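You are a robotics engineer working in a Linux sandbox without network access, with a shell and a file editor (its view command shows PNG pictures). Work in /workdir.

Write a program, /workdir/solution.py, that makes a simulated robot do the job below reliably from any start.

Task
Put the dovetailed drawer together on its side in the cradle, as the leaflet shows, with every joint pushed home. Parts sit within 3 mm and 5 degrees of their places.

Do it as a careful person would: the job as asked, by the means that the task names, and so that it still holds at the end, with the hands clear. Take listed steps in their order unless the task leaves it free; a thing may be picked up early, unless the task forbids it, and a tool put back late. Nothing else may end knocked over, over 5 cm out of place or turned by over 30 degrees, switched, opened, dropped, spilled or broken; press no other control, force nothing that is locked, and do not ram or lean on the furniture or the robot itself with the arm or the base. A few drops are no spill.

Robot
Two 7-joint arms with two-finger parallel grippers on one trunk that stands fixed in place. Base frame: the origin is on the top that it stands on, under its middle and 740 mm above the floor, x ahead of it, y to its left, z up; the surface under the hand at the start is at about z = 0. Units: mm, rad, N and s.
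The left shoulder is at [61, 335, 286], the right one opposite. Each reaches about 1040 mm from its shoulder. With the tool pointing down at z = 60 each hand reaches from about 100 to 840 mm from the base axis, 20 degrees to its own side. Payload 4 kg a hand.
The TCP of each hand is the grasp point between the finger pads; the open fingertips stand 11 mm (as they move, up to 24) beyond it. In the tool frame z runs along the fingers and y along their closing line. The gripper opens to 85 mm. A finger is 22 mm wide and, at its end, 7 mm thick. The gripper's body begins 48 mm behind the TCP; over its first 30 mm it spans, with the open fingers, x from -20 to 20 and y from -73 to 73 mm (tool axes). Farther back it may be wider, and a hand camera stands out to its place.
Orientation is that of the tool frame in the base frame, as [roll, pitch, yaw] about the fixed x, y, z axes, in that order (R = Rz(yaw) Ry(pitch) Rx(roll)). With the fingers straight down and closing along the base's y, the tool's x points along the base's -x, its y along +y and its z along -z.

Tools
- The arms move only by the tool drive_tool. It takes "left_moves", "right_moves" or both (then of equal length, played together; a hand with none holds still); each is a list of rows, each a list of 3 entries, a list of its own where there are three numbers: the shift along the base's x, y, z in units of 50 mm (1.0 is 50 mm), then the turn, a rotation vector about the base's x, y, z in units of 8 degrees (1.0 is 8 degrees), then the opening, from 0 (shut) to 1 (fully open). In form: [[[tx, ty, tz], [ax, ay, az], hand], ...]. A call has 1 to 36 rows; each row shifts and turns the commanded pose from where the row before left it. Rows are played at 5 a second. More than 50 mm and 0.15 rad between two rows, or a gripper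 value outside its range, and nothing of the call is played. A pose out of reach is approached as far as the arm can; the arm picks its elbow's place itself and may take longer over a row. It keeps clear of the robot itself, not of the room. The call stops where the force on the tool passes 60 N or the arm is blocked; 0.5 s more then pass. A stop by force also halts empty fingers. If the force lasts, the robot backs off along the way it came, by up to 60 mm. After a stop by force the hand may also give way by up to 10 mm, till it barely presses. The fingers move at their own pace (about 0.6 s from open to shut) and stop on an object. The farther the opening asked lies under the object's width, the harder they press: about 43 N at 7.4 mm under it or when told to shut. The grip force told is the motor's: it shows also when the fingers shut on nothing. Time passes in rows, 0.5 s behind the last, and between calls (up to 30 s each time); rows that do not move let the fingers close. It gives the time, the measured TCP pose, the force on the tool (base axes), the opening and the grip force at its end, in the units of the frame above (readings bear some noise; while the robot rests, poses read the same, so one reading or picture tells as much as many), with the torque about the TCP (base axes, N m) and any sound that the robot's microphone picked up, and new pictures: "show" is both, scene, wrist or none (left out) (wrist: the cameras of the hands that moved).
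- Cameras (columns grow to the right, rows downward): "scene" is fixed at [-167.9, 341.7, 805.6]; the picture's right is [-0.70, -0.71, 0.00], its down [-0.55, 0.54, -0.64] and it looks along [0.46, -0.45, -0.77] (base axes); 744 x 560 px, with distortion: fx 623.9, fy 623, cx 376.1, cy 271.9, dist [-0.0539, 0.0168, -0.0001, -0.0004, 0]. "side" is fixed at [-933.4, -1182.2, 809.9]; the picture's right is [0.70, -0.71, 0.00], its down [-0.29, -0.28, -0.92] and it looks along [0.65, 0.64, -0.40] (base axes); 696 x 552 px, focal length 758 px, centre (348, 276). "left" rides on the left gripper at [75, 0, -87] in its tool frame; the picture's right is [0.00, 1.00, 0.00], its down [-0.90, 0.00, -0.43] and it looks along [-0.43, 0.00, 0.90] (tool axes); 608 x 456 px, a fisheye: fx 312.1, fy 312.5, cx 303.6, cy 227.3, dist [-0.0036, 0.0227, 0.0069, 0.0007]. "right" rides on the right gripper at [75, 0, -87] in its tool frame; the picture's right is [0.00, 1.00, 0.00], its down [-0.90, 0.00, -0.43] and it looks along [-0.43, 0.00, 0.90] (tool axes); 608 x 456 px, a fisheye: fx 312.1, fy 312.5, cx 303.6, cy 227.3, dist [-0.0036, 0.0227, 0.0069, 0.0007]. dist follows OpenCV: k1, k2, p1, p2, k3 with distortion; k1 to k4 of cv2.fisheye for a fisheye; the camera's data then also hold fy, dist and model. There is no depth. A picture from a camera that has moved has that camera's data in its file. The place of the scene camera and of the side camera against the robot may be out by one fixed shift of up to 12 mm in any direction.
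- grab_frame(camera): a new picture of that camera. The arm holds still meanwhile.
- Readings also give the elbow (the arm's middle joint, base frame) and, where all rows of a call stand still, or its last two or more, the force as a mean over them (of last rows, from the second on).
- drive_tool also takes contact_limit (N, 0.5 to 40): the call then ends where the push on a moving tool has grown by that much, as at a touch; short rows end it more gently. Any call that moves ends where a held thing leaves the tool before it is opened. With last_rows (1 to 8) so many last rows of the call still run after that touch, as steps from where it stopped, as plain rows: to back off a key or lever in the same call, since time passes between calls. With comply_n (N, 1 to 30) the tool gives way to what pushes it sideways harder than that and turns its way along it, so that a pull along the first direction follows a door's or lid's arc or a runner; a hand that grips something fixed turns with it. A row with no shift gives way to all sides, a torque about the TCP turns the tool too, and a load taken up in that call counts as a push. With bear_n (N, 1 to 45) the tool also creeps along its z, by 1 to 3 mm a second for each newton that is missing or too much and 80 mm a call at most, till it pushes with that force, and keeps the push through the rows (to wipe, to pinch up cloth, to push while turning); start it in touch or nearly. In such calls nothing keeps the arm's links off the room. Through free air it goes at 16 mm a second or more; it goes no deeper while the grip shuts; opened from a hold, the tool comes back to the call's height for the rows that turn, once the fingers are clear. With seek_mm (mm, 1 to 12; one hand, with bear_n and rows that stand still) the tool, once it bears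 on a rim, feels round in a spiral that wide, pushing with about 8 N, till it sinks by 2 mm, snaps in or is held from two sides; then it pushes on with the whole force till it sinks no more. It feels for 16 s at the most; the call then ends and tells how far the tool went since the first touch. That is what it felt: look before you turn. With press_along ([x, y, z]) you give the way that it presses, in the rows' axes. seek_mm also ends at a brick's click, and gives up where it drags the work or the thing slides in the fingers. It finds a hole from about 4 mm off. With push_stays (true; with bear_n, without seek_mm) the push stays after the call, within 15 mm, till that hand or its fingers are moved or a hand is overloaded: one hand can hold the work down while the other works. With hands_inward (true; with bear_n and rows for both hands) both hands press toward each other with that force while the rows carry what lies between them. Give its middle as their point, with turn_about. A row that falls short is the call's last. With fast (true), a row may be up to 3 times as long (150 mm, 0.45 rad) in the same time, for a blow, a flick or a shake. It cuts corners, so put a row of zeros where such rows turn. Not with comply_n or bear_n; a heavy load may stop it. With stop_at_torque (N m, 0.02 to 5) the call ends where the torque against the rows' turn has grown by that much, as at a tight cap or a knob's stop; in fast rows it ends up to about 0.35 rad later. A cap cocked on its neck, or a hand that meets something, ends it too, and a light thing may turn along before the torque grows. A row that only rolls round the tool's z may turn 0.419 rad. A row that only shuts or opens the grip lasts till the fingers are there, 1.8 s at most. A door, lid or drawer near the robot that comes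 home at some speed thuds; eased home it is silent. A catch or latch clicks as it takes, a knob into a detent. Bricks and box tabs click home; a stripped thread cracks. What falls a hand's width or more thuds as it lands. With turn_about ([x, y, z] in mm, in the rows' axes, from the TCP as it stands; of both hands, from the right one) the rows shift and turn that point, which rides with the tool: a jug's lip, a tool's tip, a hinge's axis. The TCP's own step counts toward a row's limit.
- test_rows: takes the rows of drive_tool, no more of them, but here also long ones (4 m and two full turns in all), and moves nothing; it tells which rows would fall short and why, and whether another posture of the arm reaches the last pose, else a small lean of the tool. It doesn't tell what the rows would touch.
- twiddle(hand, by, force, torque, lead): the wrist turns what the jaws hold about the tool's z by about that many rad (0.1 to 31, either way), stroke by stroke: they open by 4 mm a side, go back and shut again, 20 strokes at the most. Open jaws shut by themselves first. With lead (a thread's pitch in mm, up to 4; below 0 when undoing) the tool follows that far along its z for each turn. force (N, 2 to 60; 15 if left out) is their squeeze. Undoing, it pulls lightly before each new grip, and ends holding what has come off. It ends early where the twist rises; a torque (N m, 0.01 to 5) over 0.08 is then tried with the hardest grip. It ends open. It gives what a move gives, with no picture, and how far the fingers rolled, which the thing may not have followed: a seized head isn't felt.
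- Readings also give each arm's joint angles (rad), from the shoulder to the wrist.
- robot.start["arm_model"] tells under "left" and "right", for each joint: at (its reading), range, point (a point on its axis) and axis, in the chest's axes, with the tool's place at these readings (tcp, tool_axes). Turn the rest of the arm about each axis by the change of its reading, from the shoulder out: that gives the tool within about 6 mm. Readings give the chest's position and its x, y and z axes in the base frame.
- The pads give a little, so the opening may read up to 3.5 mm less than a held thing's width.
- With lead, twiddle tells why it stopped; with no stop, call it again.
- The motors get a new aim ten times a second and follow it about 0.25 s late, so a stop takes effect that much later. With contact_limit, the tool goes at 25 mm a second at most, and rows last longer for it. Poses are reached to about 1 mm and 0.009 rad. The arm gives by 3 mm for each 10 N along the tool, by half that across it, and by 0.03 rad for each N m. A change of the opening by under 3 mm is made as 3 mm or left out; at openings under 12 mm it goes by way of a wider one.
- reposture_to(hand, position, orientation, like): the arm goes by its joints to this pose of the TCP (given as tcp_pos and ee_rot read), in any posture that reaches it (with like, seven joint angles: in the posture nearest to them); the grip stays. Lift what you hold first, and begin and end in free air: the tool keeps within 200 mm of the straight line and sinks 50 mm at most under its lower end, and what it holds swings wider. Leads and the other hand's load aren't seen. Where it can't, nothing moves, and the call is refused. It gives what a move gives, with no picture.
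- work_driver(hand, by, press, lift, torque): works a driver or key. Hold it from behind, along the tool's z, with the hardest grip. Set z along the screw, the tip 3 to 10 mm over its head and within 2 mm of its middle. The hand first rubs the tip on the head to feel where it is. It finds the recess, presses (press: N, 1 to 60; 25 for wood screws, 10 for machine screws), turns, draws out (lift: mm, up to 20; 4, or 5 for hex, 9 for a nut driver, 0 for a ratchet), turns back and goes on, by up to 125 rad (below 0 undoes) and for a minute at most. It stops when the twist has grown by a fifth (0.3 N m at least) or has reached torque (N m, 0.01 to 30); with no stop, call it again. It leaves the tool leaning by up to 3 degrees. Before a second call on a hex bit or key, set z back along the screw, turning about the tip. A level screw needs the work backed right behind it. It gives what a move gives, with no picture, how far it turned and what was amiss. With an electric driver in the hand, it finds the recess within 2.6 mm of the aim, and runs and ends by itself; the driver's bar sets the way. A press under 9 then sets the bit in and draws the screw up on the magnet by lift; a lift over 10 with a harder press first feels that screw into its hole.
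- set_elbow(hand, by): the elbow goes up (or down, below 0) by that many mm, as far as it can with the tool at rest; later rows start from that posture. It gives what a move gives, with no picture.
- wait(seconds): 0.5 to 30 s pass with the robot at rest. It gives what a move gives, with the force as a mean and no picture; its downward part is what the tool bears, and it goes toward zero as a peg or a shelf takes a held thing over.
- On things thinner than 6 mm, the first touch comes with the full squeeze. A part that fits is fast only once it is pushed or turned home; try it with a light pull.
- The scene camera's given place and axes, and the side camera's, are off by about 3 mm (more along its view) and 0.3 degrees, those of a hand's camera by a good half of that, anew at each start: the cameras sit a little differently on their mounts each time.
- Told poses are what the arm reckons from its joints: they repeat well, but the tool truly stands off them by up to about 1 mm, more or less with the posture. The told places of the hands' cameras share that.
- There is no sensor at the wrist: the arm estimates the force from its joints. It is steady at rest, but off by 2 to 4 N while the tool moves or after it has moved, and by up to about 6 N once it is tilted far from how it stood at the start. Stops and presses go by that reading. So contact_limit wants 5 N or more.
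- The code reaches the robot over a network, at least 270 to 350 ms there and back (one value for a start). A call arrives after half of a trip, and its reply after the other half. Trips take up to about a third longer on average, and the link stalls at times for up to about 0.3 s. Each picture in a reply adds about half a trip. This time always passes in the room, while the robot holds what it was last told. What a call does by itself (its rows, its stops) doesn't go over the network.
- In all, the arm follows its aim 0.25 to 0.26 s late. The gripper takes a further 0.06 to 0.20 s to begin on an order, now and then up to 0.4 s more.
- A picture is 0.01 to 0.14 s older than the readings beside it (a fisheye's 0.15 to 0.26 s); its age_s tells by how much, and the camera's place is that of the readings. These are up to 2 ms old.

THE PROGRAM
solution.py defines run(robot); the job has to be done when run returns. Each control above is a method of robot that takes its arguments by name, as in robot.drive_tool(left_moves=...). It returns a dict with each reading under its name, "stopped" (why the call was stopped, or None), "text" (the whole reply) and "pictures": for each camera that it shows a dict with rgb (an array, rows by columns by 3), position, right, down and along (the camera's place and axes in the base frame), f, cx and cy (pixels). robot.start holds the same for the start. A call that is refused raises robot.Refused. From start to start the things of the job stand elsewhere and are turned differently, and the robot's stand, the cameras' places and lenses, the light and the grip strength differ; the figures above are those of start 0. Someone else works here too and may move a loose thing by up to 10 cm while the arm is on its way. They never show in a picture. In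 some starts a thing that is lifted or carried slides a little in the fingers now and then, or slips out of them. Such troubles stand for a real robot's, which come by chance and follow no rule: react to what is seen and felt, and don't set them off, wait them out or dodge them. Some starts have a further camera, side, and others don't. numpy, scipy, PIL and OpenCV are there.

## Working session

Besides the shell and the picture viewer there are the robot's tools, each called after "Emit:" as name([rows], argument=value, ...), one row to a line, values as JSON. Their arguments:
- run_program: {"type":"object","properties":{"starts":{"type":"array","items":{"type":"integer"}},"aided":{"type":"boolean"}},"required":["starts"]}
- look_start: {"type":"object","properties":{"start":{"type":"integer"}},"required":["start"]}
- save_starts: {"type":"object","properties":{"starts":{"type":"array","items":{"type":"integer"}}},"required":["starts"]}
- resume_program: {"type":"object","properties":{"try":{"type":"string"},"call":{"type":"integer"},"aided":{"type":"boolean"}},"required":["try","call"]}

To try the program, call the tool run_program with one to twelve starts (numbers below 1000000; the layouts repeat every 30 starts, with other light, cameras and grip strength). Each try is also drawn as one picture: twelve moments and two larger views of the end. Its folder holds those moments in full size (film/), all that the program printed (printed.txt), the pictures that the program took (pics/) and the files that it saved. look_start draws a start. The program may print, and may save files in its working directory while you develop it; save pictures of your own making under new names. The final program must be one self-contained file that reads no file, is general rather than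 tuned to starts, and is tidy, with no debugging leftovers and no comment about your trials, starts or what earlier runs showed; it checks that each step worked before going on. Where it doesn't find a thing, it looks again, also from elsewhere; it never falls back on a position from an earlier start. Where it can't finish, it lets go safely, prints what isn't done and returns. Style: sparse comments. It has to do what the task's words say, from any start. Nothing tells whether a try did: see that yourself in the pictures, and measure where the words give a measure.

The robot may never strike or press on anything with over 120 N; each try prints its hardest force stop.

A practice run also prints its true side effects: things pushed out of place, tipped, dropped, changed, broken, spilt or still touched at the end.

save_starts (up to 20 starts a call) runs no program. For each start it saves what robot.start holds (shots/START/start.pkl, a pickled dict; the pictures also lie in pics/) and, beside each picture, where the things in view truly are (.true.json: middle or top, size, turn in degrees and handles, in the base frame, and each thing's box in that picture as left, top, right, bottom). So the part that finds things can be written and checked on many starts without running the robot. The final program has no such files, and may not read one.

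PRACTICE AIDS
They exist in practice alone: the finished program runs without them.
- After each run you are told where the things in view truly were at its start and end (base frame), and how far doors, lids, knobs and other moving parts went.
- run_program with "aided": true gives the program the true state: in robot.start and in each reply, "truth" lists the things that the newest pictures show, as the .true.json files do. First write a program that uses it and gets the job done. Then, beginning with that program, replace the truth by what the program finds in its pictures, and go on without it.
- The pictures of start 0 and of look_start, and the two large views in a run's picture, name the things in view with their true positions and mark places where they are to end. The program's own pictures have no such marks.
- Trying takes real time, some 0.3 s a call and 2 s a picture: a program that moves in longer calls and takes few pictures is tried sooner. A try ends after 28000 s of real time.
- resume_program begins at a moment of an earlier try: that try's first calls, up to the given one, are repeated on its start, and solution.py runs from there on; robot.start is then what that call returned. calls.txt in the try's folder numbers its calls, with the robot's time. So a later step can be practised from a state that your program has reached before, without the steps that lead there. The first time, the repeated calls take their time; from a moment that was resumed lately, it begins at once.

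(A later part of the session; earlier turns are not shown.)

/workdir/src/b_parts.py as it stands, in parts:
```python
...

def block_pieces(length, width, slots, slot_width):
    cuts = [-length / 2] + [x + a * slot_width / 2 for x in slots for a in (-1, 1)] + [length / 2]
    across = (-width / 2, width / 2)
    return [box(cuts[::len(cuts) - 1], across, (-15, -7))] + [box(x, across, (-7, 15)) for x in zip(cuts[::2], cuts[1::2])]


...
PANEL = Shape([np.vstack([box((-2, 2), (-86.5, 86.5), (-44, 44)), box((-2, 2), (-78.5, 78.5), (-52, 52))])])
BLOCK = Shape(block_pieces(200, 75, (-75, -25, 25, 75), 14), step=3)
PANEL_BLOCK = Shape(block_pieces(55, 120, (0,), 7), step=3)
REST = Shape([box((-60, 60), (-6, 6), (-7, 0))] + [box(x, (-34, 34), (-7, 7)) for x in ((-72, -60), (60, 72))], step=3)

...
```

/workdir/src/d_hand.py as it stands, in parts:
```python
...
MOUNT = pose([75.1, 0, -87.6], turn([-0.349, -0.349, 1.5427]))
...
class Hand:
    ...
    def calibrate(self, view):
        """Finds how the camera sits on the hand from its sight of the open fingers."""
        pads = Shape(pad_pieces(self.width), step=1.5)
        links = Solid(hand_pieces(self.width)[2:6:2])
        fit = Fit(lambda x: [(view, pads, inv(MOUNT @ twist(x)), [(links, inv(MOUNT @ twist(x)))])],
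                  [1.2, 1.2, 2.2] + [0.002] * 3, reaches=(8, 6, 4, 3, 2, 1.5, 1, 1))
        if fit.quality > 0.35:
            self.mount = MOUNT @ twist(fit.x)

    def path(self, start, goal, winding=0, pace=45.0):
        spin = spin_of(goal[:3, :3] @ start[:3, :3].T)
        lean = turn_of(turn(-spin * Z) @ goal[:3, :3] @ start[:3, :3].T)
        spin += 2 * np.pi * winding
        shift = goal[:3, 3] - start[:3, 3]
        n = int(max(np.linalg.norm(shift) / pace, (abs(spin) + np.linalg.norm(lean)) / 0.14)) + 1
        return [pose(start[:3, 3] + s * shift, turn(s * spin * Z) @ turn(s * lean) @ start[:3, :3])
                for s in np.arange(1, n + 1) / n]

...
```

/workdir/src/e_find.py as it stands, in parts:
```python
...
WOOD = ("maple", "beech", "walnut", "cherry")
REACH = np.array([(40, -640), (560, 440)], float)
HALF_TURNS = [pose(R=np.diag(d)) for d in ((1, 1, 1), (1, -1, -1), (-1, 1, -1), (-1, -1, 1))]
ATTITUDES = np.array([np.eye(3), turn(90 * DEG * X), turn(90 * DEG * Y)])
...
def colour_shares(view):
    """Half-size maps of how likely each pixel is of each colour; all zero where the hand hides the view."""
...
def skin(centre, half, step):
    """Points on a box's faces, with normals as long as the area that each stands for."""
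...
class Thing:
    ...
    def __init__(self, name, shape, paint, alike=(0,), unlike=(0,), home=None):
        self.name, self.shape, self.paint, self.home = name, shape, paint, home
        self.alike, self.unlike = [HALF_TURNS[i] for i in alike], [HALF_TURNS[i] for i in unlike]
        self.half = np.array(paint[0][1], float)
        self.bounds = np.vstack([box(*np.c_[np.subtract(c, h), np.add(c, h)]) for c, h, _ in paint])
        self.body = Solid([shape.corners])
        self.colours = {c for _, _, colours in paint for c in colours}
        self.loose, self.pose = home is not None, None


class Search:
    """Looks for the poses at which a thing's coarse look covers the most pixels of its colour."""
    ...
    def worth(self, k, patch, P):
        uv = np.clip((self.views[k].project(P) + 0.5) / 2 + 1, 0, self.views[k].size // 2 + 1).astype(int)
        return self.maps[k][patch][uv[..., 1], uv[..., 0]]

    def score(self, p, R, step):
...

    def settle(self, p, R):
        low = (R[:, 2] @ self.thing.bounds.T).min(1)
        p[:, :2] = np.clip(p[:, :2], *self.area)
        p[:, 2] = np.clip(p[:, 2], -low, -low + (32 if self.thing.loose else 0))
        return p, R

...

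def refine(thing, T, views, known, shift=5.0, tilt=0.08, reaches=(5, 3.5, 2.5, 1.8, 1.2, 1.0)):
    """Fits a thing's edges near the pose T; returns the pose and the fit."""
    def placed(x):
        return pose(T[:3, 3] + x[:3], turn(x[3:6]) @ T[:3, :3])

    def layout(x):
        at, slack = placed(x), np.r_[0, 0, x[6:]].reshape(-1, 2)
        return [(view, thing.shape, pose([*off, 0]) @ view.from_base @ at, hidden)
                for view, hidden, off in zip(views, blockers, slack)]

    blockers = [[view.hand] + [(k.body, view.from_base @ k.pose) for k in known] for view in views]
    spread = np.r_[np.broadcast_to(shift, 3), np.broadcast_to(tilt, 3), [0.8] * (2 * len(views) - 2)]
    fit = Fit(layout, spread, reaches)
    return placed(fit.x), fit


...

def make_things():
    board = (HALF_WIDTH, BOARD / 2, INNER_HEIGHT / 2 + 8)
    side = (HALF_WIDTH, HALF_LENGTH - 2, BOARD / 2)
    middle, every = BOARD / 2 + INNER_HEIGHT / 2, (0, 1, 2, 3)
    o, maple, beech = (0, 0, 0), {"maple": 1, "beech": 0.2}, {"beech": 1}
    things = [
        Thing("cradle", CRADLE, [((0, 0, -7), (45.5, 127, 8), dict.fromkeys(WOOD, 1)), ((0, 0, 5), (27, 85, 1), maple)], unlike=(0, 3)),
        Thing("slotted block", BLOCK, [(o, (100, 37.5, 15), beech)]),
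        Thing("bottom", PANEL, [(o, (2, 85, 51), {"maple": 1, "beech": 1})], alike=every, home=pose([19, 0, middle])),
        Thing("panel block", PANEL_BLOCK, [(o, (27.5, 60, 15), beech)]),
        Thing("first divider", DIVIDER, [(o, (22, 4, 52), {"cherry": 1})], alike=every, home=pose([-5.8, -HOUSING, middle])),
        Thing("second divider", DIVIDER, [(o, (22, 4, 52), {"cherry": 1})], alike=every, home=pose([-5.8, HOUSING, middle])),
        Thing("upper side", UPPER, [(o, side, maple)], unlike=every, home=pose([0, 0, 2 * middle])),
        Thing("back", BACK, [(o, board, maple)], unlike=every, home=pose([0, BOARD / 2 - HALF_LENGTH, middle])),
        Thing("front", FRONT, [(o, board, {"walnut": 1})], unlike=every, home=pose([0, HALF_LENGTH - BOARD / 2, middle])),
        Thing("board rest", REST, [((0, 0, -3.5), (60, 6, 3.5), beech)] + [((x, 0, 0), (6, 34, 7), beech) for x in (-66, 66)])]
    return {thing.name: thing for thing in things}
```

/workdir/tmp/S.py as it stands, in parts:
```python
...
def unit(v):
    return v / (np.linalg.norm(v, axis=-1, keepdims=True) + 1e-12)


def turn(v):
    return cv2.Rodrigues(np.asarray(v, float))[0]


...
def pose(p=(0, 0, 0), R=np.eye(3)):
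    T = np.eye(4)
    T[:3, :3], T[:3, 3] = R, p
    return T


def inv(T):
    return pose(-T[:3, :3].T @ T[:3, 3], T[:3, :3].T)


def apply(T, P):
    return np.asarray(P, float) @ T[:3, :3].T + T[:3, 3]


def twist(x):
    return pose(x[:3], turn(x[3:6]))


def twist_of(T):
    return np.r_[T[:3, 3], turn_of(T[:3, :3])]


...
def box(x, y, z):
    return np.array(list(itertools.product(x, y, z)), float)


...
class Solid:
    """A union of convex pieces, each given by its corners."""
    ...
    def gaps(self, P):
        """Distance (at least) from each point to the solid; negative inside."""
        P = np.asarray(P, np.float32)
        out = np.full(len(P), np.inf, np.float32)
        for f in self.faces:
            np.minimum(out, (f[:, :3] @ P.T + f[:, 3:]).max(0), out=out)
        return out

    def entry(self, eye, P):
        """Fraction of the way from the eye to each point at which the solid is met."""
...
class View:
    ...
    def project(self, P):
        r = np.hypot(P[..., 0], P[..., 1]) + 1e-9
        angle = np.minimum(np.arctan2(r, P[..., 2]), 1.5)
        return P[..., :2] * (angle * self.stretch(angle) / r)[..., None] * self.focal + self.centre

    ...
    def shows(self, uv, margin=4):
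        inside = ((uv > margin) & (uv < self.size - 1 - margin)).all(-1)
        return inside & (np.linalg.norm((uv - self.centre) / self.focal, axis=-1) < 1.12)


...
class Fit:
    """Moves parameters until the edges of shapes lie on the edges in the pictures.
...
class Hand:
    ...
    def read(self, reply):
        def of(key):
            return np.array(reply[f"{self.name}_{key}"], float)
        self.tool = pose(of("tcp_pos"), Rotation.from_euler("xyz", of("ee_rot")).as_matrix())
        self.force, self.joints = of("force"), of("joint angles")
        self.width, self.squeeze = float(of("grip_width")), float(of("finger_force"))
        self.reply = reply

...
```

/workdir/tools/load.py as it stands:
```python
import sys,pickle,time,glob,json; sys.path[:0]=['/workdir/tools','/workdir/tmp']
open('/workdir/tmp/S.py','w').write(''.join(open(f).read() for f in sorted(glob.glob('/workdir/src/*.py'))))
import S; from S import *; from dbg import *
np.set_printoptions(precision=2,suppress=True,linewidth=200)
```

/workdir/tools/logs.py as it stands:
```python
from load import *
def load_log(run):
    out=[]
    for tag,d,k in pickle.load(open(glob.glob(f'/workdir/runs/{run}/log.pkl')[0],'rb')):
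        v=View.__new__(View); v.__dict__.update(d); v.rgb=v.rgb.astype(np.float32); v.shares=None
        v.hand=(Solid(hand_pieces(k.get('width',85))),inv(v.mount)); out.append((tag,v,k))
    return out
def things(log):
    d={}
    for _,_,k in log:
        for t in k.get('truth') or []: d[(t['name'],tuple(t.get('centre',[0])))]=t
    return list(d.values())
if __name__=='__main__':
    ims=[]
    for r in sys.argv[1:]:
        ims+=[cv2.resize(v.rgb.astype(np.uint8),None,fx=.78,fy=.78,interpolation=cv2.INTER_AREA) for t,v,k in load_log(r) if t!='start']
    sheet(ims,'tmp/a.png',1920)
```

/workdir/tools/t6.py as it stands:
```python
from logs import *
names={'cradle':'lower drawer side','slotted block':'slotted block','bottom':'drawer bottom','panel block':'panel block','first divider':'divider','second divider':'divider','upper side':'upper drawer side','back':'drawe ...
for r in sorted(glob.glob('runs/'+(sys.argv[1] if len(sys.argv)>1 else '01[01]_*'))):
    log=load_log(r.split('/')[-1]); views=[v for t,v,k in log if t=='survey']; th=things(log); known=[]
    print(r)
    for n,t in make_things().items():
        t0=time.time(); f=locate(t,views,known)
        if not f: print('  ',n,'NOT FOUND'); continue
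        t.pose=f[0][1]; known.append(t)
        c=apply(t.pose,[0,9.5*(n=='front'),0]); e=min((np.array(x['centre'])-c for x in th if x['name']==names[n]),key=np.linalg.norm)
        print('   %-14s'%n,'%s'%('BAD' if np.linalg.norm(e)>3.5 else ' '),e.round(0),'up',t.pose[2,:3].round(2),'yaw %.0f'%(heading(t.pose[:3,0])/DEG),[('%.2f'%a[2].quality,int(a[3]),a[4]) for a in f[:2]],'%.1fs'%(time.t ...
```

View /workdir/tmp/a.png

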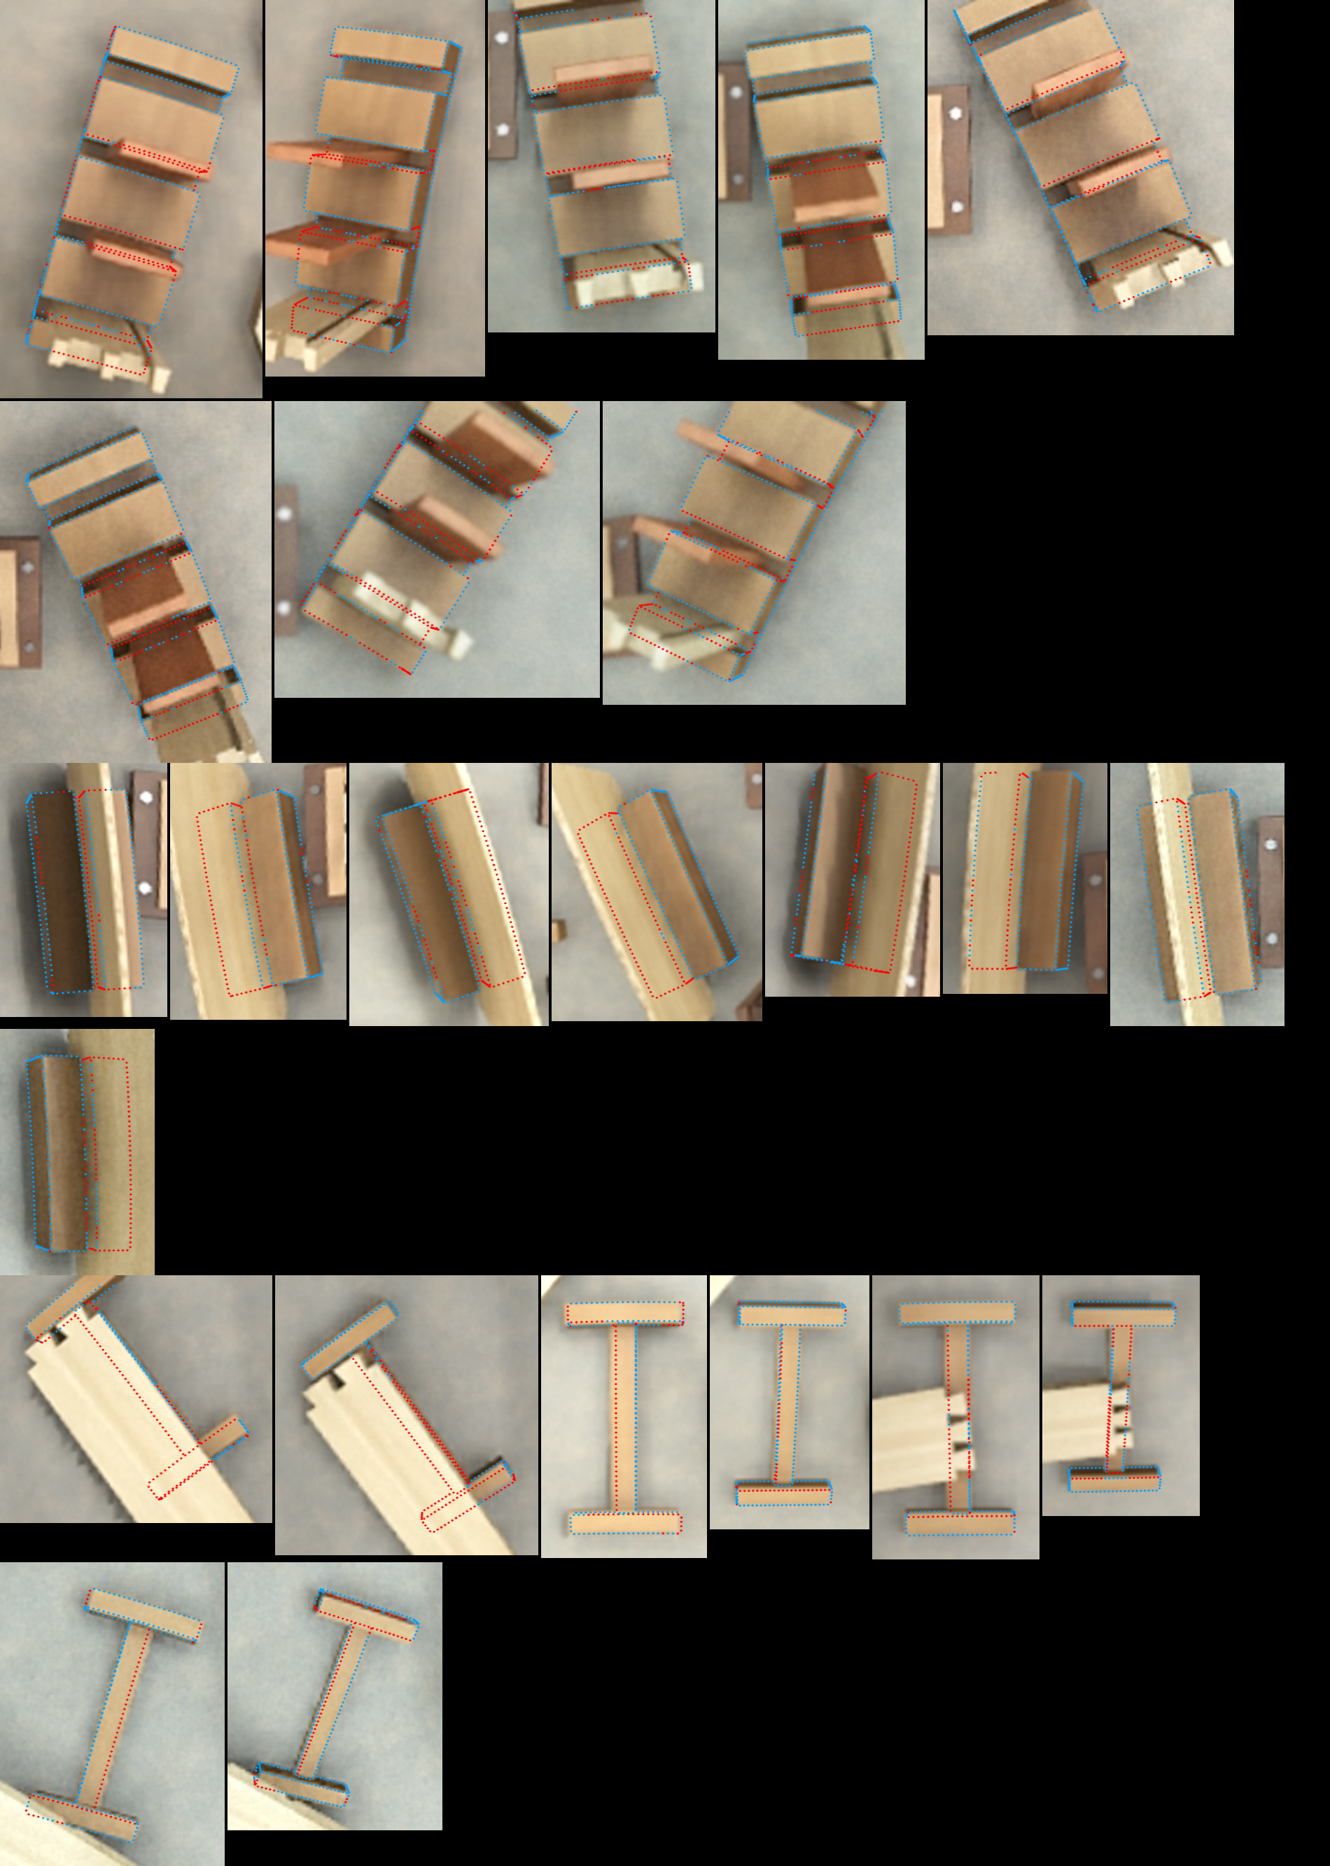

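```bash
cd /workdir; python - <<'E'
s=open('src/b_parts.py').read()
s=s.replace('''def block_pieces(length, width, slots, slot_width):
    cuts = [-length / 2] + [x + a * slot_width / 2 for x in slots for a in (-1, 1)] + [length / 2]
    across = (-width / 2, width / 2)
''','''def block_pieces(width, *cuts):
    cuts, across = [-x for x in cuts[::-1]] + list(cuts), (-width / 2, width / 2)
''')
s=s.replace("block_pieces(200, 75, (-75, -25, 25, 75), 14)","block_pieces(75, 19.5, 30.5, 67.5, 82.5, 100)").replace("block_pieces(55, 120, (0,), 7)","block_pieces(120, 3.3, 27.5)")
s=s.replace("box((-60, 60), (-6, 6), (-7, 0))","box((-58, 58), (-7, 7), (-7, 0))").replace("((-72, -60), (60, 72))","((-72, -58), (58, 72))")
open('src/b_parts.py','w').write(s)

s=open('src/e_find.py').read()
a=s.index('    def settle(self'); b=s.index('def refine(')
s=s[:a]+'''    def settle(self, p, R, rise):
        low = (R[:, 2] @ self.thing.bounds.T).min(1)
        p[:, :2] = np.clip(p[:, :2], *self.area)
        p[:, 2] = np.clip(p[:, 2], -low, rise - low)
        return p, R

    def scatter(self, count, attitudes):
        R = attitudes[self.rng.integers(len(attitudes), size=12 * count)]
        p, R = self.settle(np.c_[self.rng.uniform(*self.area, (len(R), 2)), np.zeros(len(R))], R, 0)
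        worths = np.array([self.worth(k, 0, apply(view.from_base, p)) for k, view in enumerate(self.views)])
        chance = np.maximum(0, worths.sum(0) / ((worths != 0).sum(0) + 0.5)) ** 2 + 1e-4
        pick = self.rng.choice(len(p), count, p=chance / chance.sum())
        return p[pick], Rotation.from_rotvec(np.outer(self.rng.uniform(0, 2 * np.pi, count), Z)).as_matrix() @ R[pick]

    def distinct(self, p, R, scores, count):
        ends = np.hstack([p, (np.abs(R) * self.thing.half).reshape(-1, 9)])
        chosen, left = [], np.argsort(-scores)
        while len(left) and len(chosen) < count:
            chosen.append(left[0])
            left = left[np.linalg.norm(ends[left] - ends[left[0]], axis=1) > 22]
        return p[chosen], R[chosen], scores[chosen]

    def best(self, attitudes, lean, rise, count=3, brood=14):
        size = self.thing.half.max()
        p, R = self.scatter(4000, attitudes)
        scores = self.score(p, R, size / 2)
        for keep, spread, step in ((30, 12, size / 3), (12, 6, size / 5), (6, 3, size / 9), (count + 1, 1.5, size / 12)):
            p, R, _ = self.distinct(p, R, scores, keep)
            scores = self.score(p, R, step)
            for _ in range(8):
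                shape = (len(p) * brood, 6)
                noise = self.rng.normal(size=shape) * self.rng.choice([0, 0, 0.5, 1.2, 3], shape) * spread
                Q = R.repeat(brood, 0)
                turns = Rotation.from_rotvec(noise[:, 3:] * (lean, lean, 1) / (size + 20)).as_matrix()
                q, Q = self.settle(p.repeat(brood, 0) + (Q @ noise[:, :3, None])[..., 0], turns @ Q, rise)
                tried = self.score(q, Q, step).reshape(-1, brood)
                better = np.flatnonzero(tried.max(1) > scores)
                pick = brood * better + tried.argmax(1)[better]
                p[better], R[better], scores[better] = q[pick], Q[pick], tried.max(1)[better]
        p, R, scores = self.distinct(p, R, scores, count)
        return [pose(a, b) for a, b, s in zip(p, R, scores) if s > max(0, 0.3 * scores[0])]


def refine(thing, T, views, known, shift=5.0, tilt=0.1, reaches=(5, 3.5, 2.5, 1.8, 1.2, 1.0)):
    """Fits a thing's edges near the pose T; the fit also gets the pose, and how much of it has the thing's colour."""
    def placed(x):
        return pose(T[:3, 3] + x[:3], turn(x[3:6]) @ T[:3, :3])

    def layout(x):
        at, slack = placed(x), np.r_[0, 0, x[6:]].reshape(-1, 2)
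        return [(view, thing.shape, pose([*off, 0]) @ view.from_base @ at, hidden)
                for view, hidden, off in zip(views, blockers, slack)]

    blockers = [[view.hand] + [(k.body, view.from_base @ k.pose) for k in known] for view in views]
    spread = [shift] * 3 + [tilt] * 3 if thing.loose else [shift, shift, 1, 0.003, 0.003, tilt]
    fit = Fit(layout, spread + [0.8] * (2 * len(views) - 2), reaches)
    fit.pose = placed(fit.x)
    fit.colour = colour_match(thing, [item[:1] + item[2:] for item in layout(fit.x)])
    fit.merit = fit.quality * min(1, fit.colour / 0.7)
    return fit


def colour_match(thing, sights):
    points, normals = skin(*thing.paint[0][:2], 6)
    right = seen = 0
    for view, T, blockers in sights:
        P = apply(T, points)
        facing = -(normals @ T[:3, :3].T * unit(P)).sum(1)
        keep = (facing > 0) & view.shows(view.project(P))
        for solid, S in blockers:
            keep &= solid.entry(inv(S)[:3, 3], apply(inv(S), P)) > 1
        u, v = (view.project(P[keep]) / 2).astype(int).T
        shares = colour_shares(view)
        right += sum(shares[colour][v, u] for colour in thing.colours) @ facing[keep]
        seen += sum(share[v, u] for share in shares.values()) @ facing[keep]
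    return right / (seen + 1)


def best_views(T, views, count):
    def cost(view):
        P = apply(view.from_base, T[:3, 3])
        solid, S = view.hand
        hidden = not view.shows(view.project(P), 15) or solid.entry(inv(S)[:3, 3], apply(inv(S), P[None]))[0] < 1
        return np.linalg.norm(P) + 1000 * hidden
    return sorted(views, key=cost)[:count]


def polish(thing, fit, views, known, hops):
    """Tries the other ways round, and starts the fit again from poses nearby while it is poor."""
    rng = np.random.default_rng(0)
    for hop in range(hops + 1):
        if hop in (0, hops) or fit.merit > GOOD:
            fit = max([fit] + [refine(thing, fit.pose @ flip, views, known) for flip in thing.unlike[1:]],
                      key=lambda f: f.evidence)
        if fit.merit > GOOD or hop == hops:
            return fit
        nudge = rng.normal(size=6) * rng.choice([0, 1], 6) * (7, 7, 7, 0.08, 0.08, 0.08)
        fit = max(fit, refine(thing, fit.pose @ twist(nudge * (1 if thing.loose else np.array([1, 1, 0, 0, 0, 1]))), views, known),
                  key=lambda f: f.merit)


def locate(thing, views, known, area=REACH):
    """The best fit of a thing anywhere in the area: first as it usually stands, then lying in any way."""
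    search, best = Search(thing, views, known, area), None
    stances = [(ATTITUDES[:1], 0, 10), (ATTITUDES, 0, 10), (ATTITUDES, 1, 32)] if thing.loose else [(ATTITUDES[:1], 0, 0)]
    for stance in stances:
        fits = [refine(thing, T, best_views(T, views, 4), known) for T in search.best(*stance)]
        for fit in sorted(fits, key=lambda f: -f.merit)[:2]:
            if fit.merit > 0.15:
                fit = polish(thing, fit, best_views(fit.pose, views, 4), known, 8)
                best = fit if best is None or fit.merit > best.merit else best
                if best.merit > GOOD:
                    return best
    return best


'''+s[s.index('def make_things'):]
s=s.replace("REACH = np","GOOD, FAIR = 0.66, 0.48\nREACH = np",1)
s=s.replace('''[((0, 0, -7), (45.5, 127, 8), dict.fromkeys(WOOD, 1)), ((0, 0, 5), (27, 85, 1), maple)]''','''[((0, 0, -5), (44, 108, 7), {"maple": 1, "beech": 1})]
              + [((0, y, -10), (47, 8, 4), {"walnut": 2, "cherry": 1}) for y in (-116, 116)]''')
s=s.replace("((0, 0, -3.5), (60, 6, 3.5), beech)","((0, 0, -3.5), (58, 7, 3.5), beech)").replace("(6, 34, 7), beech) for x in (-66, 66)","(7, 34, 7), beech) for x in (-65, 65)")
open('src/e_find.py','w').write(s)
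s=open('tools/t6.py').read()
s=s.replace("t.pose=f[0][1]","t.pose=f.pose").replace("[('%.2f'%a[2].quality,int(a[3]),a[4]) for a in f[:2]]","'q %.2f c %.2f n %d'%(f.quality,f.colour,f.count)").replace("'BAD' if np.linalg.norm(e)>3.5 else ' '","'BAD' if np.linalg.norm(e)>3.5 else 'low' if f.merit<GOOD else ' '")
open('tools/t6.py','w').write(s)
E
export OMP_NUM_THREADS=1 OPENBLAS_NUM_THREADS=1; (python tools/t6.py '011_start[34]*' > tmp/o1.txt & sleep 1; python tools/t6.py '01[01]_start[015]*' > tmp/o2.txt; wait); cat tmp/o1.txt tmp/o2.txt | grep -E "runs|BAD|NOT|low" | cut -c1-200; cat tmp/o1.txt | head -11
```

```text
runs/011_start33
   slotted block  low [-0.  1.  2.] up [-0.  0.  1.] yaw 165 q 0.72 c 0.51 n 2505 2.2s
   bottom         BAD [-1.  0.  4.] up [-0.03 -0.    1.  ] yaw -83 q 0.73 c 0.97 n 1345 0.6s
   board rest NOT FOUND
runs/011_start38
   slotted block  low [ 1. -0. -3.] up [ 0. -0.  1.] yaw 23 q 0.69 c 0.50 n 2279 1.5s
   bottom         BAD [ 5.  2. -2.] up [-0.05  0.    1.  ] yaw 65 q 0.69 c 0.94 n 1432 0.5s
   panel block    BAD [ 5.  2. -1.] up [0. 0. 1.] yaw -115 q 0.85 c 0.78 n 704 0.7s
   second divider BAD [ 1. -0. -3.] up [ 0. -0.  1.] yaw -67 q 0.80 c 0.91 n 676 0.6s
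   upper side     BAD [ 5.  2. -4.] up [ 0. -0.  1.] yaw -91 q 0.92 c 0.97 n 1517 0.7s
   board rest     BAD [ 5.  2. -2.] up [-0. -0.  1.] yaw -180 q 0.82 c 0.82 n 1229 0.8s
runs/011_start40
   slotted block  low [-1. -0.  1.] up [-0.  0.  1.] yaw -171 q 0.75 c 0.49 n 2257 1.9s
   upper side     BAD [ -79. -558.   -6.] up [ 0.32 -0.    0.95] yaw -81 q 0.86 c 0.76 n 541 0.6s
runs/011_start43
   slotted block  low [ 0. -0.  2.] up [0. 0. 1.] yaw -155 q 0.75 c 0.49 n 2397 2.1s
runs/011_start45
   slotted block  low [1. 1. 2.] up [0. 0. 1.] yaw 150 q 0.64 c 0.46 n 2164 2.0s
runs/010_start0
   cradle         BAD [ -1. 128.  -1.] up [0. 0. 1.] yaw 0 q 0.36 c 0.62 n 6937 5.8s
   slotted block  low [1. 1. 2.] up [-0. -0.  1.] yaw 3 q 0.76 c 0.50 n 2128 1.7s
runs/010_start1
   slotted block  low [-0.  1.  1.] up [0. 0. 1.] yaw -7 q 0.76 c 0.48 n 2280 2.1s
runs/011_start50
   slotted block  low [ 0. -0.  1.] up [0. 0. 1.] yaw 14 q 0.73 c 0.41 n 2123 1.4s
runs/011_start52
   slotted block  low [-1.  0.  1.] up [0.   0.01 1.  ] yaw -167 q 0.67 c 0.46 n 2298 1.5s
runs/011_start54
   slotted block  low [ 0. -0.  1.] up [0. 0. 1.] yaw -5 q 0.73 c 0.51 n 2420 1.4s
   front          BAD [15. 13. -1.] up [-1.    0.    0.01] yaw 156 q 0.85 c 0.75 n 1481 3.1s
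runs/011_start56
   slotted block  low [-1.  0.  1.] up [-0.  0.  1.] yaw -163 q 0.72 c 0.45 n 2238 1.5s
runs/011_start58
   slotted block  low [2. 2. 2.] up [-0. -0.  1.] yaw 11 q 0.75 c 0.47 n 2512 1.4s
   upper side     BAD [2. 2. 8.] up [ 0.09 -0.01  1.  ] yaw 141 q 0.67 c 0.94 n 1762 0.6s
runs/011_start33
   cradle           [-1. -0. -1.] up [ 0. -0.  1.] yaw 0 q 0.82 c 1.00 n 7414 1.6s
   slotted block  low [-0.  1.  2.] up [-0.  0.  1.] yaw 165 q 0.72 c 0.51 n 2505 2.2s
   bottom         BAD [-1.  0.  4.] up [-0.03 -0.    1.  ] yaw -83 q 0.73 c 0.97 n 1345 0.6s
   panel block      [-0.  1.  1.] up [-0. -0.  1.] yaw 97 q 0.80 c 0.70 n 663 0.7s
   first divider    [-1.  0.  1.] up [-0.01 -0.    1.  ] yaw 75 q 0.81 c 0.91 n 609 0.7s
   second divider   [-0.  1.  1.] up [0.01 0.   1.  ] yaw -105 q 0.80 c 0.95 n 610 0.6s
   upper side       [-0.  1.  1.] up [0.   0.07 1.  ] yaw -56 q 0.89 c 0.98 n 1989 0.7s
   back             [0. 0. 1.] up [-0.01  0.    1.  ] yaw 75 q 0.79 c 0.92 n 1556 1.0s
   front            [-0.  0.  2.] up [ 0. -0.  1.] yaw -71 q 0.85 c 0.81 n 1742 1.0s
   board rest NOT FOUND
```

```bash
cd /workdir; python - <<'E'
s=open('src/e_find.py').read()
s=s.replace('''    fit.merit = fit.quality * min(1, fit.colour / 0.7)
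''','''    points = apply(fit.pose, thing.skin)
    buried = np.min([points[:, 2]] + [k.shape.gaps(apply(inv(k.pose), points)) for k in known], axis=0) < -3
    fit.merit = fit.quality * min(1, fit.colour / (0.7 if thing.loose else 0.5)) * max(0, 1 - 3 * buried.mean())
''')
s=s.replace("        self.body = Solid([shape.corners])\n","""        self.body = Solid(np.split(self.bounds, len(paint)))
        self.skin = skin(*paint[0][:2], 8)[0]
""")
s=s.replace("GOOD, FAIR = 0.66, 0.48","SURE, GOOD, FAIR = 0.76, 0.62, 0.48")
s=s.replace("if hop in (0, hops) or fit.merit > GOOD:","if hop in (0, hops) or fit.merit > SURE:").replace("if fit.merit > GOOD or hop == hops","if fit.merit > SURE or hop == hops")
s=s.replace("else [(ATTITUDES[:1], 0, 0)]","else [(ATTITUDES[:1], 0, 0)] * 3")
s=s.replace('''{"maple": 1, "beech": 1})]
              + [((0, y, -10), (47, 8, 4), {"walnut": 2, "cherry": 1}) for y in (-116, 116)]''','''{"maple": 1, "beech": 1}), ((0, 0, 4), (27, 85, 2), maple)]
              + [((0, y, -10), (47, 8, 4), {"walnut": 3, "cherry": 2}) for y in (-116, 116)]''')
open('src/e_find.py','w').write(s)
s=open('src/d_hand.py').read()
a=s.index("        fit = Fit(lambda x"); b=s.index("    def path(")
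s=s[:a]+'''
        def layout(x):
            T = inv(MOUNT @ twist(x))
            return [(view, pads, T, [(links, T)])]
        fit = max((Fit(layout, [1.5, 1.5, 3] + [0.002] * 3, (6, 4, 3, 2, 1.5, 1, 1), np.r_[start, 0, 0, 0])
                   for start in box((-1.5, 1.5), (-1.5, 1.5), (-4, 0, 4))), key=lambda f: f.evidence)
        self.fit = fit
        if fit.quality > 0.35:
            self.mount = MOUNT @ twist(fit.x)

'''+s[b:]
open('src/d_hand.py','w').write(s)
E
cat > tools/t10.py <<'E'
from load import *
class Rb: pass
for st in range(0,30):
    r=Rb(); r.start=pickle.load(open(f'shots/{st}/start.pkl','rb')); o=[]
    for n in ('left','right'):
        h=Hand(r,n); h.calibrate(h.view()); o.append('%.2f %s'%(h.fit.quality,h.fit.x[:3].round(1)))
    print(st,*o)
for r in sorted(glob.glob('runs/011_*')):
    from logs import *
    log=load_log(r.split('/')[-1]); o=[]
    for t,v,k in log:
        if t=='start':
            h=Hand.__new__(Hand); h.width=k['width']; h.calibrate(v); o.append('%.2f %s was %s'%(h.fit.quality,h.fit.x[:3].round(1),twist_of(inv(MOUNT)@v.mount)[:3].round(1)))
    print(r,*o)
E
export OMP_NUM_THREADS=1 OPENBLAS_NUM_THREADS=1; (python tools/t10.py > tmp/o1.txt & sleep 1; python tools/t6.py '01[01]_start*' > tmp/o2.txt; wait); cat tmp/o1.txt; cat tmp/o2.txt | grep -E "runs|BAD|NOT|low" | cut -c1-200
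```

```text
0 0.70 [ 0.2 -0.3 -2.7] 0.76 [-0.2 -0.7 -0.8]
1 0.71 [0.6 1.2 3.3] 0.70 [ 0.6  0.2 -0.6]
2 0.67 [ 0.7  0.4 -0.8] 0.77 [-0.7 -0.3  1.2]
3 0.70 [ 1.3 -1.3  1.1] 0.70 [ 0.5  1.7 -0.3]
4 0.69 [1.2 0.6 1.1] 0.74 [ 1.6  0.9 -4.4]
5 0.75 [ 0.6  0.8 -0.3] 0.75 [ 0.9  1.7 -1.5]
6 0.68 [-1.   0.3 -1. ] 0.75 [0.  2.  2.9]
7 0.71 [-0.2  1.9 -0.3] 0.75 [ 0.2 -1.5 -2.1]
8 0.75 [ 0.6  0.8 -2.8] 0.77 [-0.4  0.3 -1.4]
9 0.74 [-1.2 -1.4  0.4] 0.74 [-0.8  0.  -1.5]
10 0.61 [-0.8  1.3 -0.1] 0.75 [-0.5  0.1 -2.7]
11 0.71 [ 0.3 -0.5  3.4] 0.77 [-1.1  0.9  3.3]
12 0.77 [-1.6  1.1  0.8] 0.71 [ 0.3 -0.5 -0.5]
13 0.64 [-0.7  0.4 -0.9] 0.76 [1.1 1.  6.2]
14 0.67 [ 0.3 -0.5 -0.9] 0.77 [-0.6  0.9  1.5]
15 0.68 [-1.2  2.4  0.9] 0.74 [0.4 0.3 1.3]
16 0.63 [ 0.3 -0.2  0.3] 0.69 [1.8 2.6 0.2]
17 0.66 [0.5 1.1 0.2] 0.68 [ 0.6  0.5 -0.8]
18 0.72 [ 0.  -0.9  1.4] 0.76 [0.7 1.4 0.5]
19 0.67 [0.6 0.3 1.3] 0.74 [-0.   0.1 -0.9]
20 0.76 [-1.1 -2.   2.9] 0.72 [-0.8  0.8  0.2]
21 0.70 [ 0.9  0.2 -2.5] 0.79 [-0.7  0.3 -0.3]
22 0.83 [-0.3 -0.2  1.6] 0.72 [ 0.5  1.  -2.2]
23 0.60 [0.1 0.7 0.2] 0.74 [ 2.  -0.1 -1.7]
24 0.64 [0.1 0.1 1.2] 0.72 [-0.2  2.3  0.6]
25 0.71 [0.6 0.5 0. ] 0.72 [0.8 0.6 0.6]
26 0.68 [ 0.4  0.6 -0.4] 0.71 [-0.8  1.3 -1. ]
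27 0.70 [ 1.8 -0.2  3.3] 0.73 [-1.1 -0.6  2.6]
28 0.71 [-0.7 -0.4 -3.3] 0.69 [-1.5  0.8  1.2]
29 0.67 [-1.4  1.1  0.1] 0.75 [-0.8  1.1 -4.3]
runs/011_start33 0.69 [ 0.3  0.3 -2.8] was [ 0.3  0.2 -2.8] 0.72 [ 0.7  0.  -1.2] was [ 0.7  0.  -1.2]
runs/011_start38 0.72 [ 1.6 -1.3 -0.5] was [ 1.6 -1.2 -0.5] 0.79 [0.9 1.8 4.3] was [-1.4 -0.1 -0.4]
runs/011_start40 0.66 [-0.1  0.4  0.9] was [-0.1  0.4  0.9] 0.71 [-0.8  2.9 -1.2] was [-0.8  2.8 -1.2]
runs/011_start43 0.73 [0.4 1.6 0.4] was [0.4 1.6 0.4] 0.81 [-0.6 -0.6  4.5] was [-0.6 -0.5  4.5]
runs/011_start45 0.64 [-1.9  0.3  2.9] was [-1.8  0.3  2.9] 0.81 [1.1 0.2 3.5] was [1.1 0.2 3.5]
runs/011_start50 0.69 [-1.2  1.5 -2.3] was [-1.2  1.5 -2.3] 0.73 [ 0.6  0.7 -0.2] was [ 0.6  0.7 -0.2]
runs/011_start52 0.66 [-1.   1.   0.6] was [-0.9  1.   0.6] 0.76 [-0.4  0.2  0.8] was [-0.4  0.2  0.8]
runs/011_start54 0.67 [-0.5 -0.9 -1.8] was [-0.5 -0.9 -1.8] 0.73 [-1.9 -0.1  0.3] was [-1.9 -0.1  0.3]
runs/011_start56 0.67 [-3.   1.1 -3. ] was [-3.   1.1 -3. ] 0.69 [-0.3  0.4  0.6] was [-0.3  0.4  0.6]
runs/011_start58 0.73 [1.2 0.1 2.8] was [1.2 0.1 2.8] 0.68 [ 2.3  0.8 -0.9] was [ 2.2  0.8 -0.9]
runs/010_start0
runs/010_start1
runs/011_start33
   bottom         BAD [-1.  0.  4.] up [-0.03 -0.    1.  ] yaw -83 q 0.73 c 0.97 n 1345 1.2s
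   board rest     low [-0.  1.  2.] up [-0. -0.  1.] yaw -145 q 0.77 c 0.35 n 778 5.0s
runs/011_start38
   bottom         BAD [ 5.  2. -2.] up [-0.05  0.    1.  ] yaw 65 q 0.69 c 0.94 n 1432 1.0s
   panel block    BAD [ 5.  2. -1.] up [0. 0. 1.] yaw -115 q 0.85 c 0.78 n 706 0.8s
   upper side     BAD [ 5.  2. -4.] up [ 0. -0.  1.] yaw -91 q 0.92 c 0.97 n 1517 0.8s
   board rest     BAD [ 5.  2. -2.] up [0. 0. 1.] yaw 0 q 0.82 c 0.82 n 1229 0.9s
runs/011_start40
runs/011_start43
   bottom         BAD [1. 2. 3.] up [-0.09  0.    1.  ] yaw 84 q 0.69 c 0.95 n 1328 1.1s
runs/011_start45
   slotted block  low [1. 1. 2.] up [0. 0. 1.] yaw 150 q 0.64 c 0.46 n 2164 6.8s
   front          BAD [ -0.  13. -15.] up [ 0.65  0.76 -0.  ] yaw 92 q 0.75 c 0.70 n 1437 4.5s
runs/011_start50
   slotted block  low [ 0. -0.  1.] up [-0. -0.  1.] yaw -166 q 0.73 c 0.41 n 2123 6.2s
runs/011_start52
   bottom         BAD [0. 5. 2.] up [-0.13  0.    0.99] yaw 89 q 0.74 c 0.93 n 1332 1.0s
   upper side     BAD [ -82. -391.   -9.] up [0. 0. 1.] yaw -0 q 0.93 c 0.87 n 1066 1.0s
runs/011_start54
   front          BAD [15. 13. -1.] up [-1.    0.    0.01] yaw 156 q 0.85 c 0.75 n 1481 3.8s
runs/011_start56
runs/011_start58
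```

```bash
cd /workdir; cat runs/009_start0/printed.txt | cut -c1-330 | head -40; python - <<'E'
import pickle
s=pickle.load(open('/workdir/shots/0/start.pkl','rb'))
for j in s['arm_model']['right']['joints'] if 'joints' in s['arm_model']['right'] else s['arm_model']['right']: print(j)
E
```

```text
[ 376.87  128.55   59.19    0.51    2.47 2428.01] 0.8198031901092182
grip p [377.  128.7 100.9] f [1.1 1.1 0.2] t [-0.02, 0.1, -0.01] w 12.0 42.7 | None | ["left joints allow a turn about the tool's z of: [0.873, -6.283]"]
hold [    0.17    -0.13    41.71 -3141.25     0.02     5.82]
over p [219.9   8.2 240. ] f [ 1.5 -0.2 -1.3] t [0.14, 0.39, -0.11] w 12.0 42.4 | None | ["left joints allow a turn about the tool's z of: [5.411, -1.92]"]
60 hold [    0.22    -0.02    41.38 -3140.33    -0.2      7.15] side [221.36 -80.23  15.61  -2.34  -2.39  -0.05] 0.8808498845044495 [0.12 0.07 0.17 0.   0.   0.   0.09 0.1  0.26 0.   0.   0.  ]
18 hold [   0.39    0.05   41.21 3141.31    0.81   -8.37] side [221.   -80.35  15.68   1.02  -2.26   0.13] 0.8589097443321202 [0.12 0.08 0.18 0.   0.   0.   0.09 0.1  0.21 0.   0.   0.  ]
16 hold [   0.36    0.03   41.27 3141.29    1.09   -8.84] side [220.81 -80.47  15.81  -0.15  -3.84  -0.81] 0.8627044877219486 [0.13 0.08 0.17 0.   0.   0.   0.09 0.11 0.22 0.   0.   0.  ]
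--- off [ 0.18  0.18 13.03  3.46  2.22  4.09]
down p [220.6   8.5 110.3] f [0.3 1.8 6.8] t [0.01, 0.29, 0.01] w 12.0 42.7 | None | ["left joints allow a turn about the tool's z of: [5.411, -2.793]"]
   now [ 0.25  0.08 -0.77  3.47 -0.78  4.09]
bear p [220.6   8.1 110.3] f [-0.7  4.1 18.7] t [0.18, 0.34, 0.0] w 12.0 42.8 | None | ["left joints allow a turn about the tool's z of: [5.411, -2.793]"]
   now [ 0.21 -0.2  -0.77  6.47  0.23  4.07]
up p [221.    8.5 121.4] f [ 1.7  0.  -1.6] t [0.06, 0.26, 0.01] w 12.0 42.9 | None | ["left joints allow a turn about the tool's z of: [5.411, -2.793]"]
hold [    0.33     0.03    41.34 -3141.33    -1.02     9.22] side [221.58 -80.43  16.3   -1.    -7.1   -3.19] 0.8863634368718452
--- off [ 0.18  0.34  5.05 -8.37  1.24 -2.41]
down p [221.3   9.3 110.1] f [ 0.5  0.2 -0.1] t [0.06, 0.12, 0.02] w 12.0 43.2 | stopped in row 7 (left hand): the force on the tool changed by as much as was asked; the commanded pose now lies on the row's line, as far along as the tool got | ["left joints allow a turn about the tool's z of: [5.411, -2.793]", "stopped in row 7 
   now [ 0.06  0.33 -1.45 -6.37  3.23 -2.41]
bear p [221.3   9.  110. ] f [-2.2  3.7 19.1] t [0.19, 0.29, -0.01] w 12.0 43.1 | None | ["left joints allow a turn about the tool's z of: [5.411, -2.793]"]
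   now [ 0.06  0.11 -1.55 -4.38  3.24 -4.42]
up p [222.1   9.2 122. ] f [1.4 0.  1.5] t [-0.05, 0.09, -0.01] w 12.0 42.9 | None | ["left joints allow a turn about the tool's z of: [5.411, -2.793]"]
hold [    0.66     0.05    41.38 -3141.24    -0.16    16.44] side [221.52 -81.1   16.07  -3.66  -9.82  -7.64] 0.8941433825663788
--- off [ 1.6   0.45 10.67 -2.65  1.36  0.6 ]
down p [222.9   8.4 121.9] f [-0.3  2.2  0. ] t [-0.05, 0.11, -0.14] w 12.0 42.8 | stopped in row 5 (left hand): the force on the tool changed by as much as was asked; the commanded pose now lies on the row's line, as far along as the tool got | ["left joints allow a turn about the tool's z of: [5.411, -2.793]", "stopped in row 
   now [ 1.82  0.07 10.76  0.34  3.37 -0.43]
bear p [222.8   8.2 121.8] f [-1.9  4.7 19. ] t [0.18, 0.2, -0.16] w 12.0 42.7 | None | ["left joints allow a turn about the tool's z of: [5.411, -2.793]"]
   now [ 1.81 -0.13 10.66  0.34  1.37 -0.43]
up p [222.8   9.5 133. ] f [ 0.5  0.1 -1.1] t [-0.1, 0.16, -0.01] w 12.0 43.1 | None | ["left joints allow a turn about the tool's z of: [5.411, -2.793]"]
hold [    0.25    -0.01    41.57 -3139.73     0.05    10.62] side [221.9  -80.62  16.68   0.75  -8.49  -7.16] 0.9000738211326896
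--- off [-1.09  2.23  5.39  0.47 -3.28 -0.8 ]
down p [220.6   9.6 110.4] f [0.2 0.5 0.8] t [0.14, 0.25, 0.02] w 12.0 42.6 | stopped in row 8 (left hand): the force on the tool changed by as much as was asked; the commanded pose now lies on the row's line, as far along as the tool got | ["left joints allow a turn about the tool's z of: [5.411, -2.793]", "stopped in row 8 (le
   now [-1.13  1.23 -1.91  0.48 -1.28  0.19]
bear p [220.8   9.1 110.3] f [-0.4  4.5 19.7] t [0.22, 0.55, 0.04] w 12.0 42.8 | None | ["left joints allow a turn about the tool's z of: [5.411, -2.793]"]
   now [-0.97  0.9  -2.01  4.65 -0.29 -1.83]
up p [221.5   9.6 121.8] f [ 0.7 -1.  -0.5] t [-0.05, 0.2, -0.17] w 12.0 43.2 | None | ["left joints allow a turn about the tool's z of: [5.411, -2.793]"]
hold [    0.82     0.06    41.55 -3140.79     0.13    22.2 ] side [221.24 -79.59  16.69   0.    -6.88 -12.51] 0.8785189177058967
--- off [-0.54  0.97  5.47 -7.86 -7.28  5.68]
down p [220.3  10.5 110.2] f [-0.7  0.7  1.2] t [0.03, 0.05, -0.02] w 12.0 42.3 | stopped in row 8 (left hand): the force on the tool changed by as much as was asked; the commanded pose now lies on the row's line, as far along as the tool got | ["left joints allow a turn about the tool's z of: [5.411, -2.793]", "stopped in row 8
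   now [-0.88  0.74 -2.03 -5.87 -7.27  4.66]
bear p [220.3  10.1 110.1] f [-2.5  3.8 18.1] t [0.32, 0.15, -0.03] w 12.0 42.9 | None | ["left joints allow a turn about the tool's z of: [5.411, -2.793]"]
   now [-0.88  0.47 -2.13 -2.88 -7.26  3.63]
at
range
point
axis
slides
tcp
tool_axes
```

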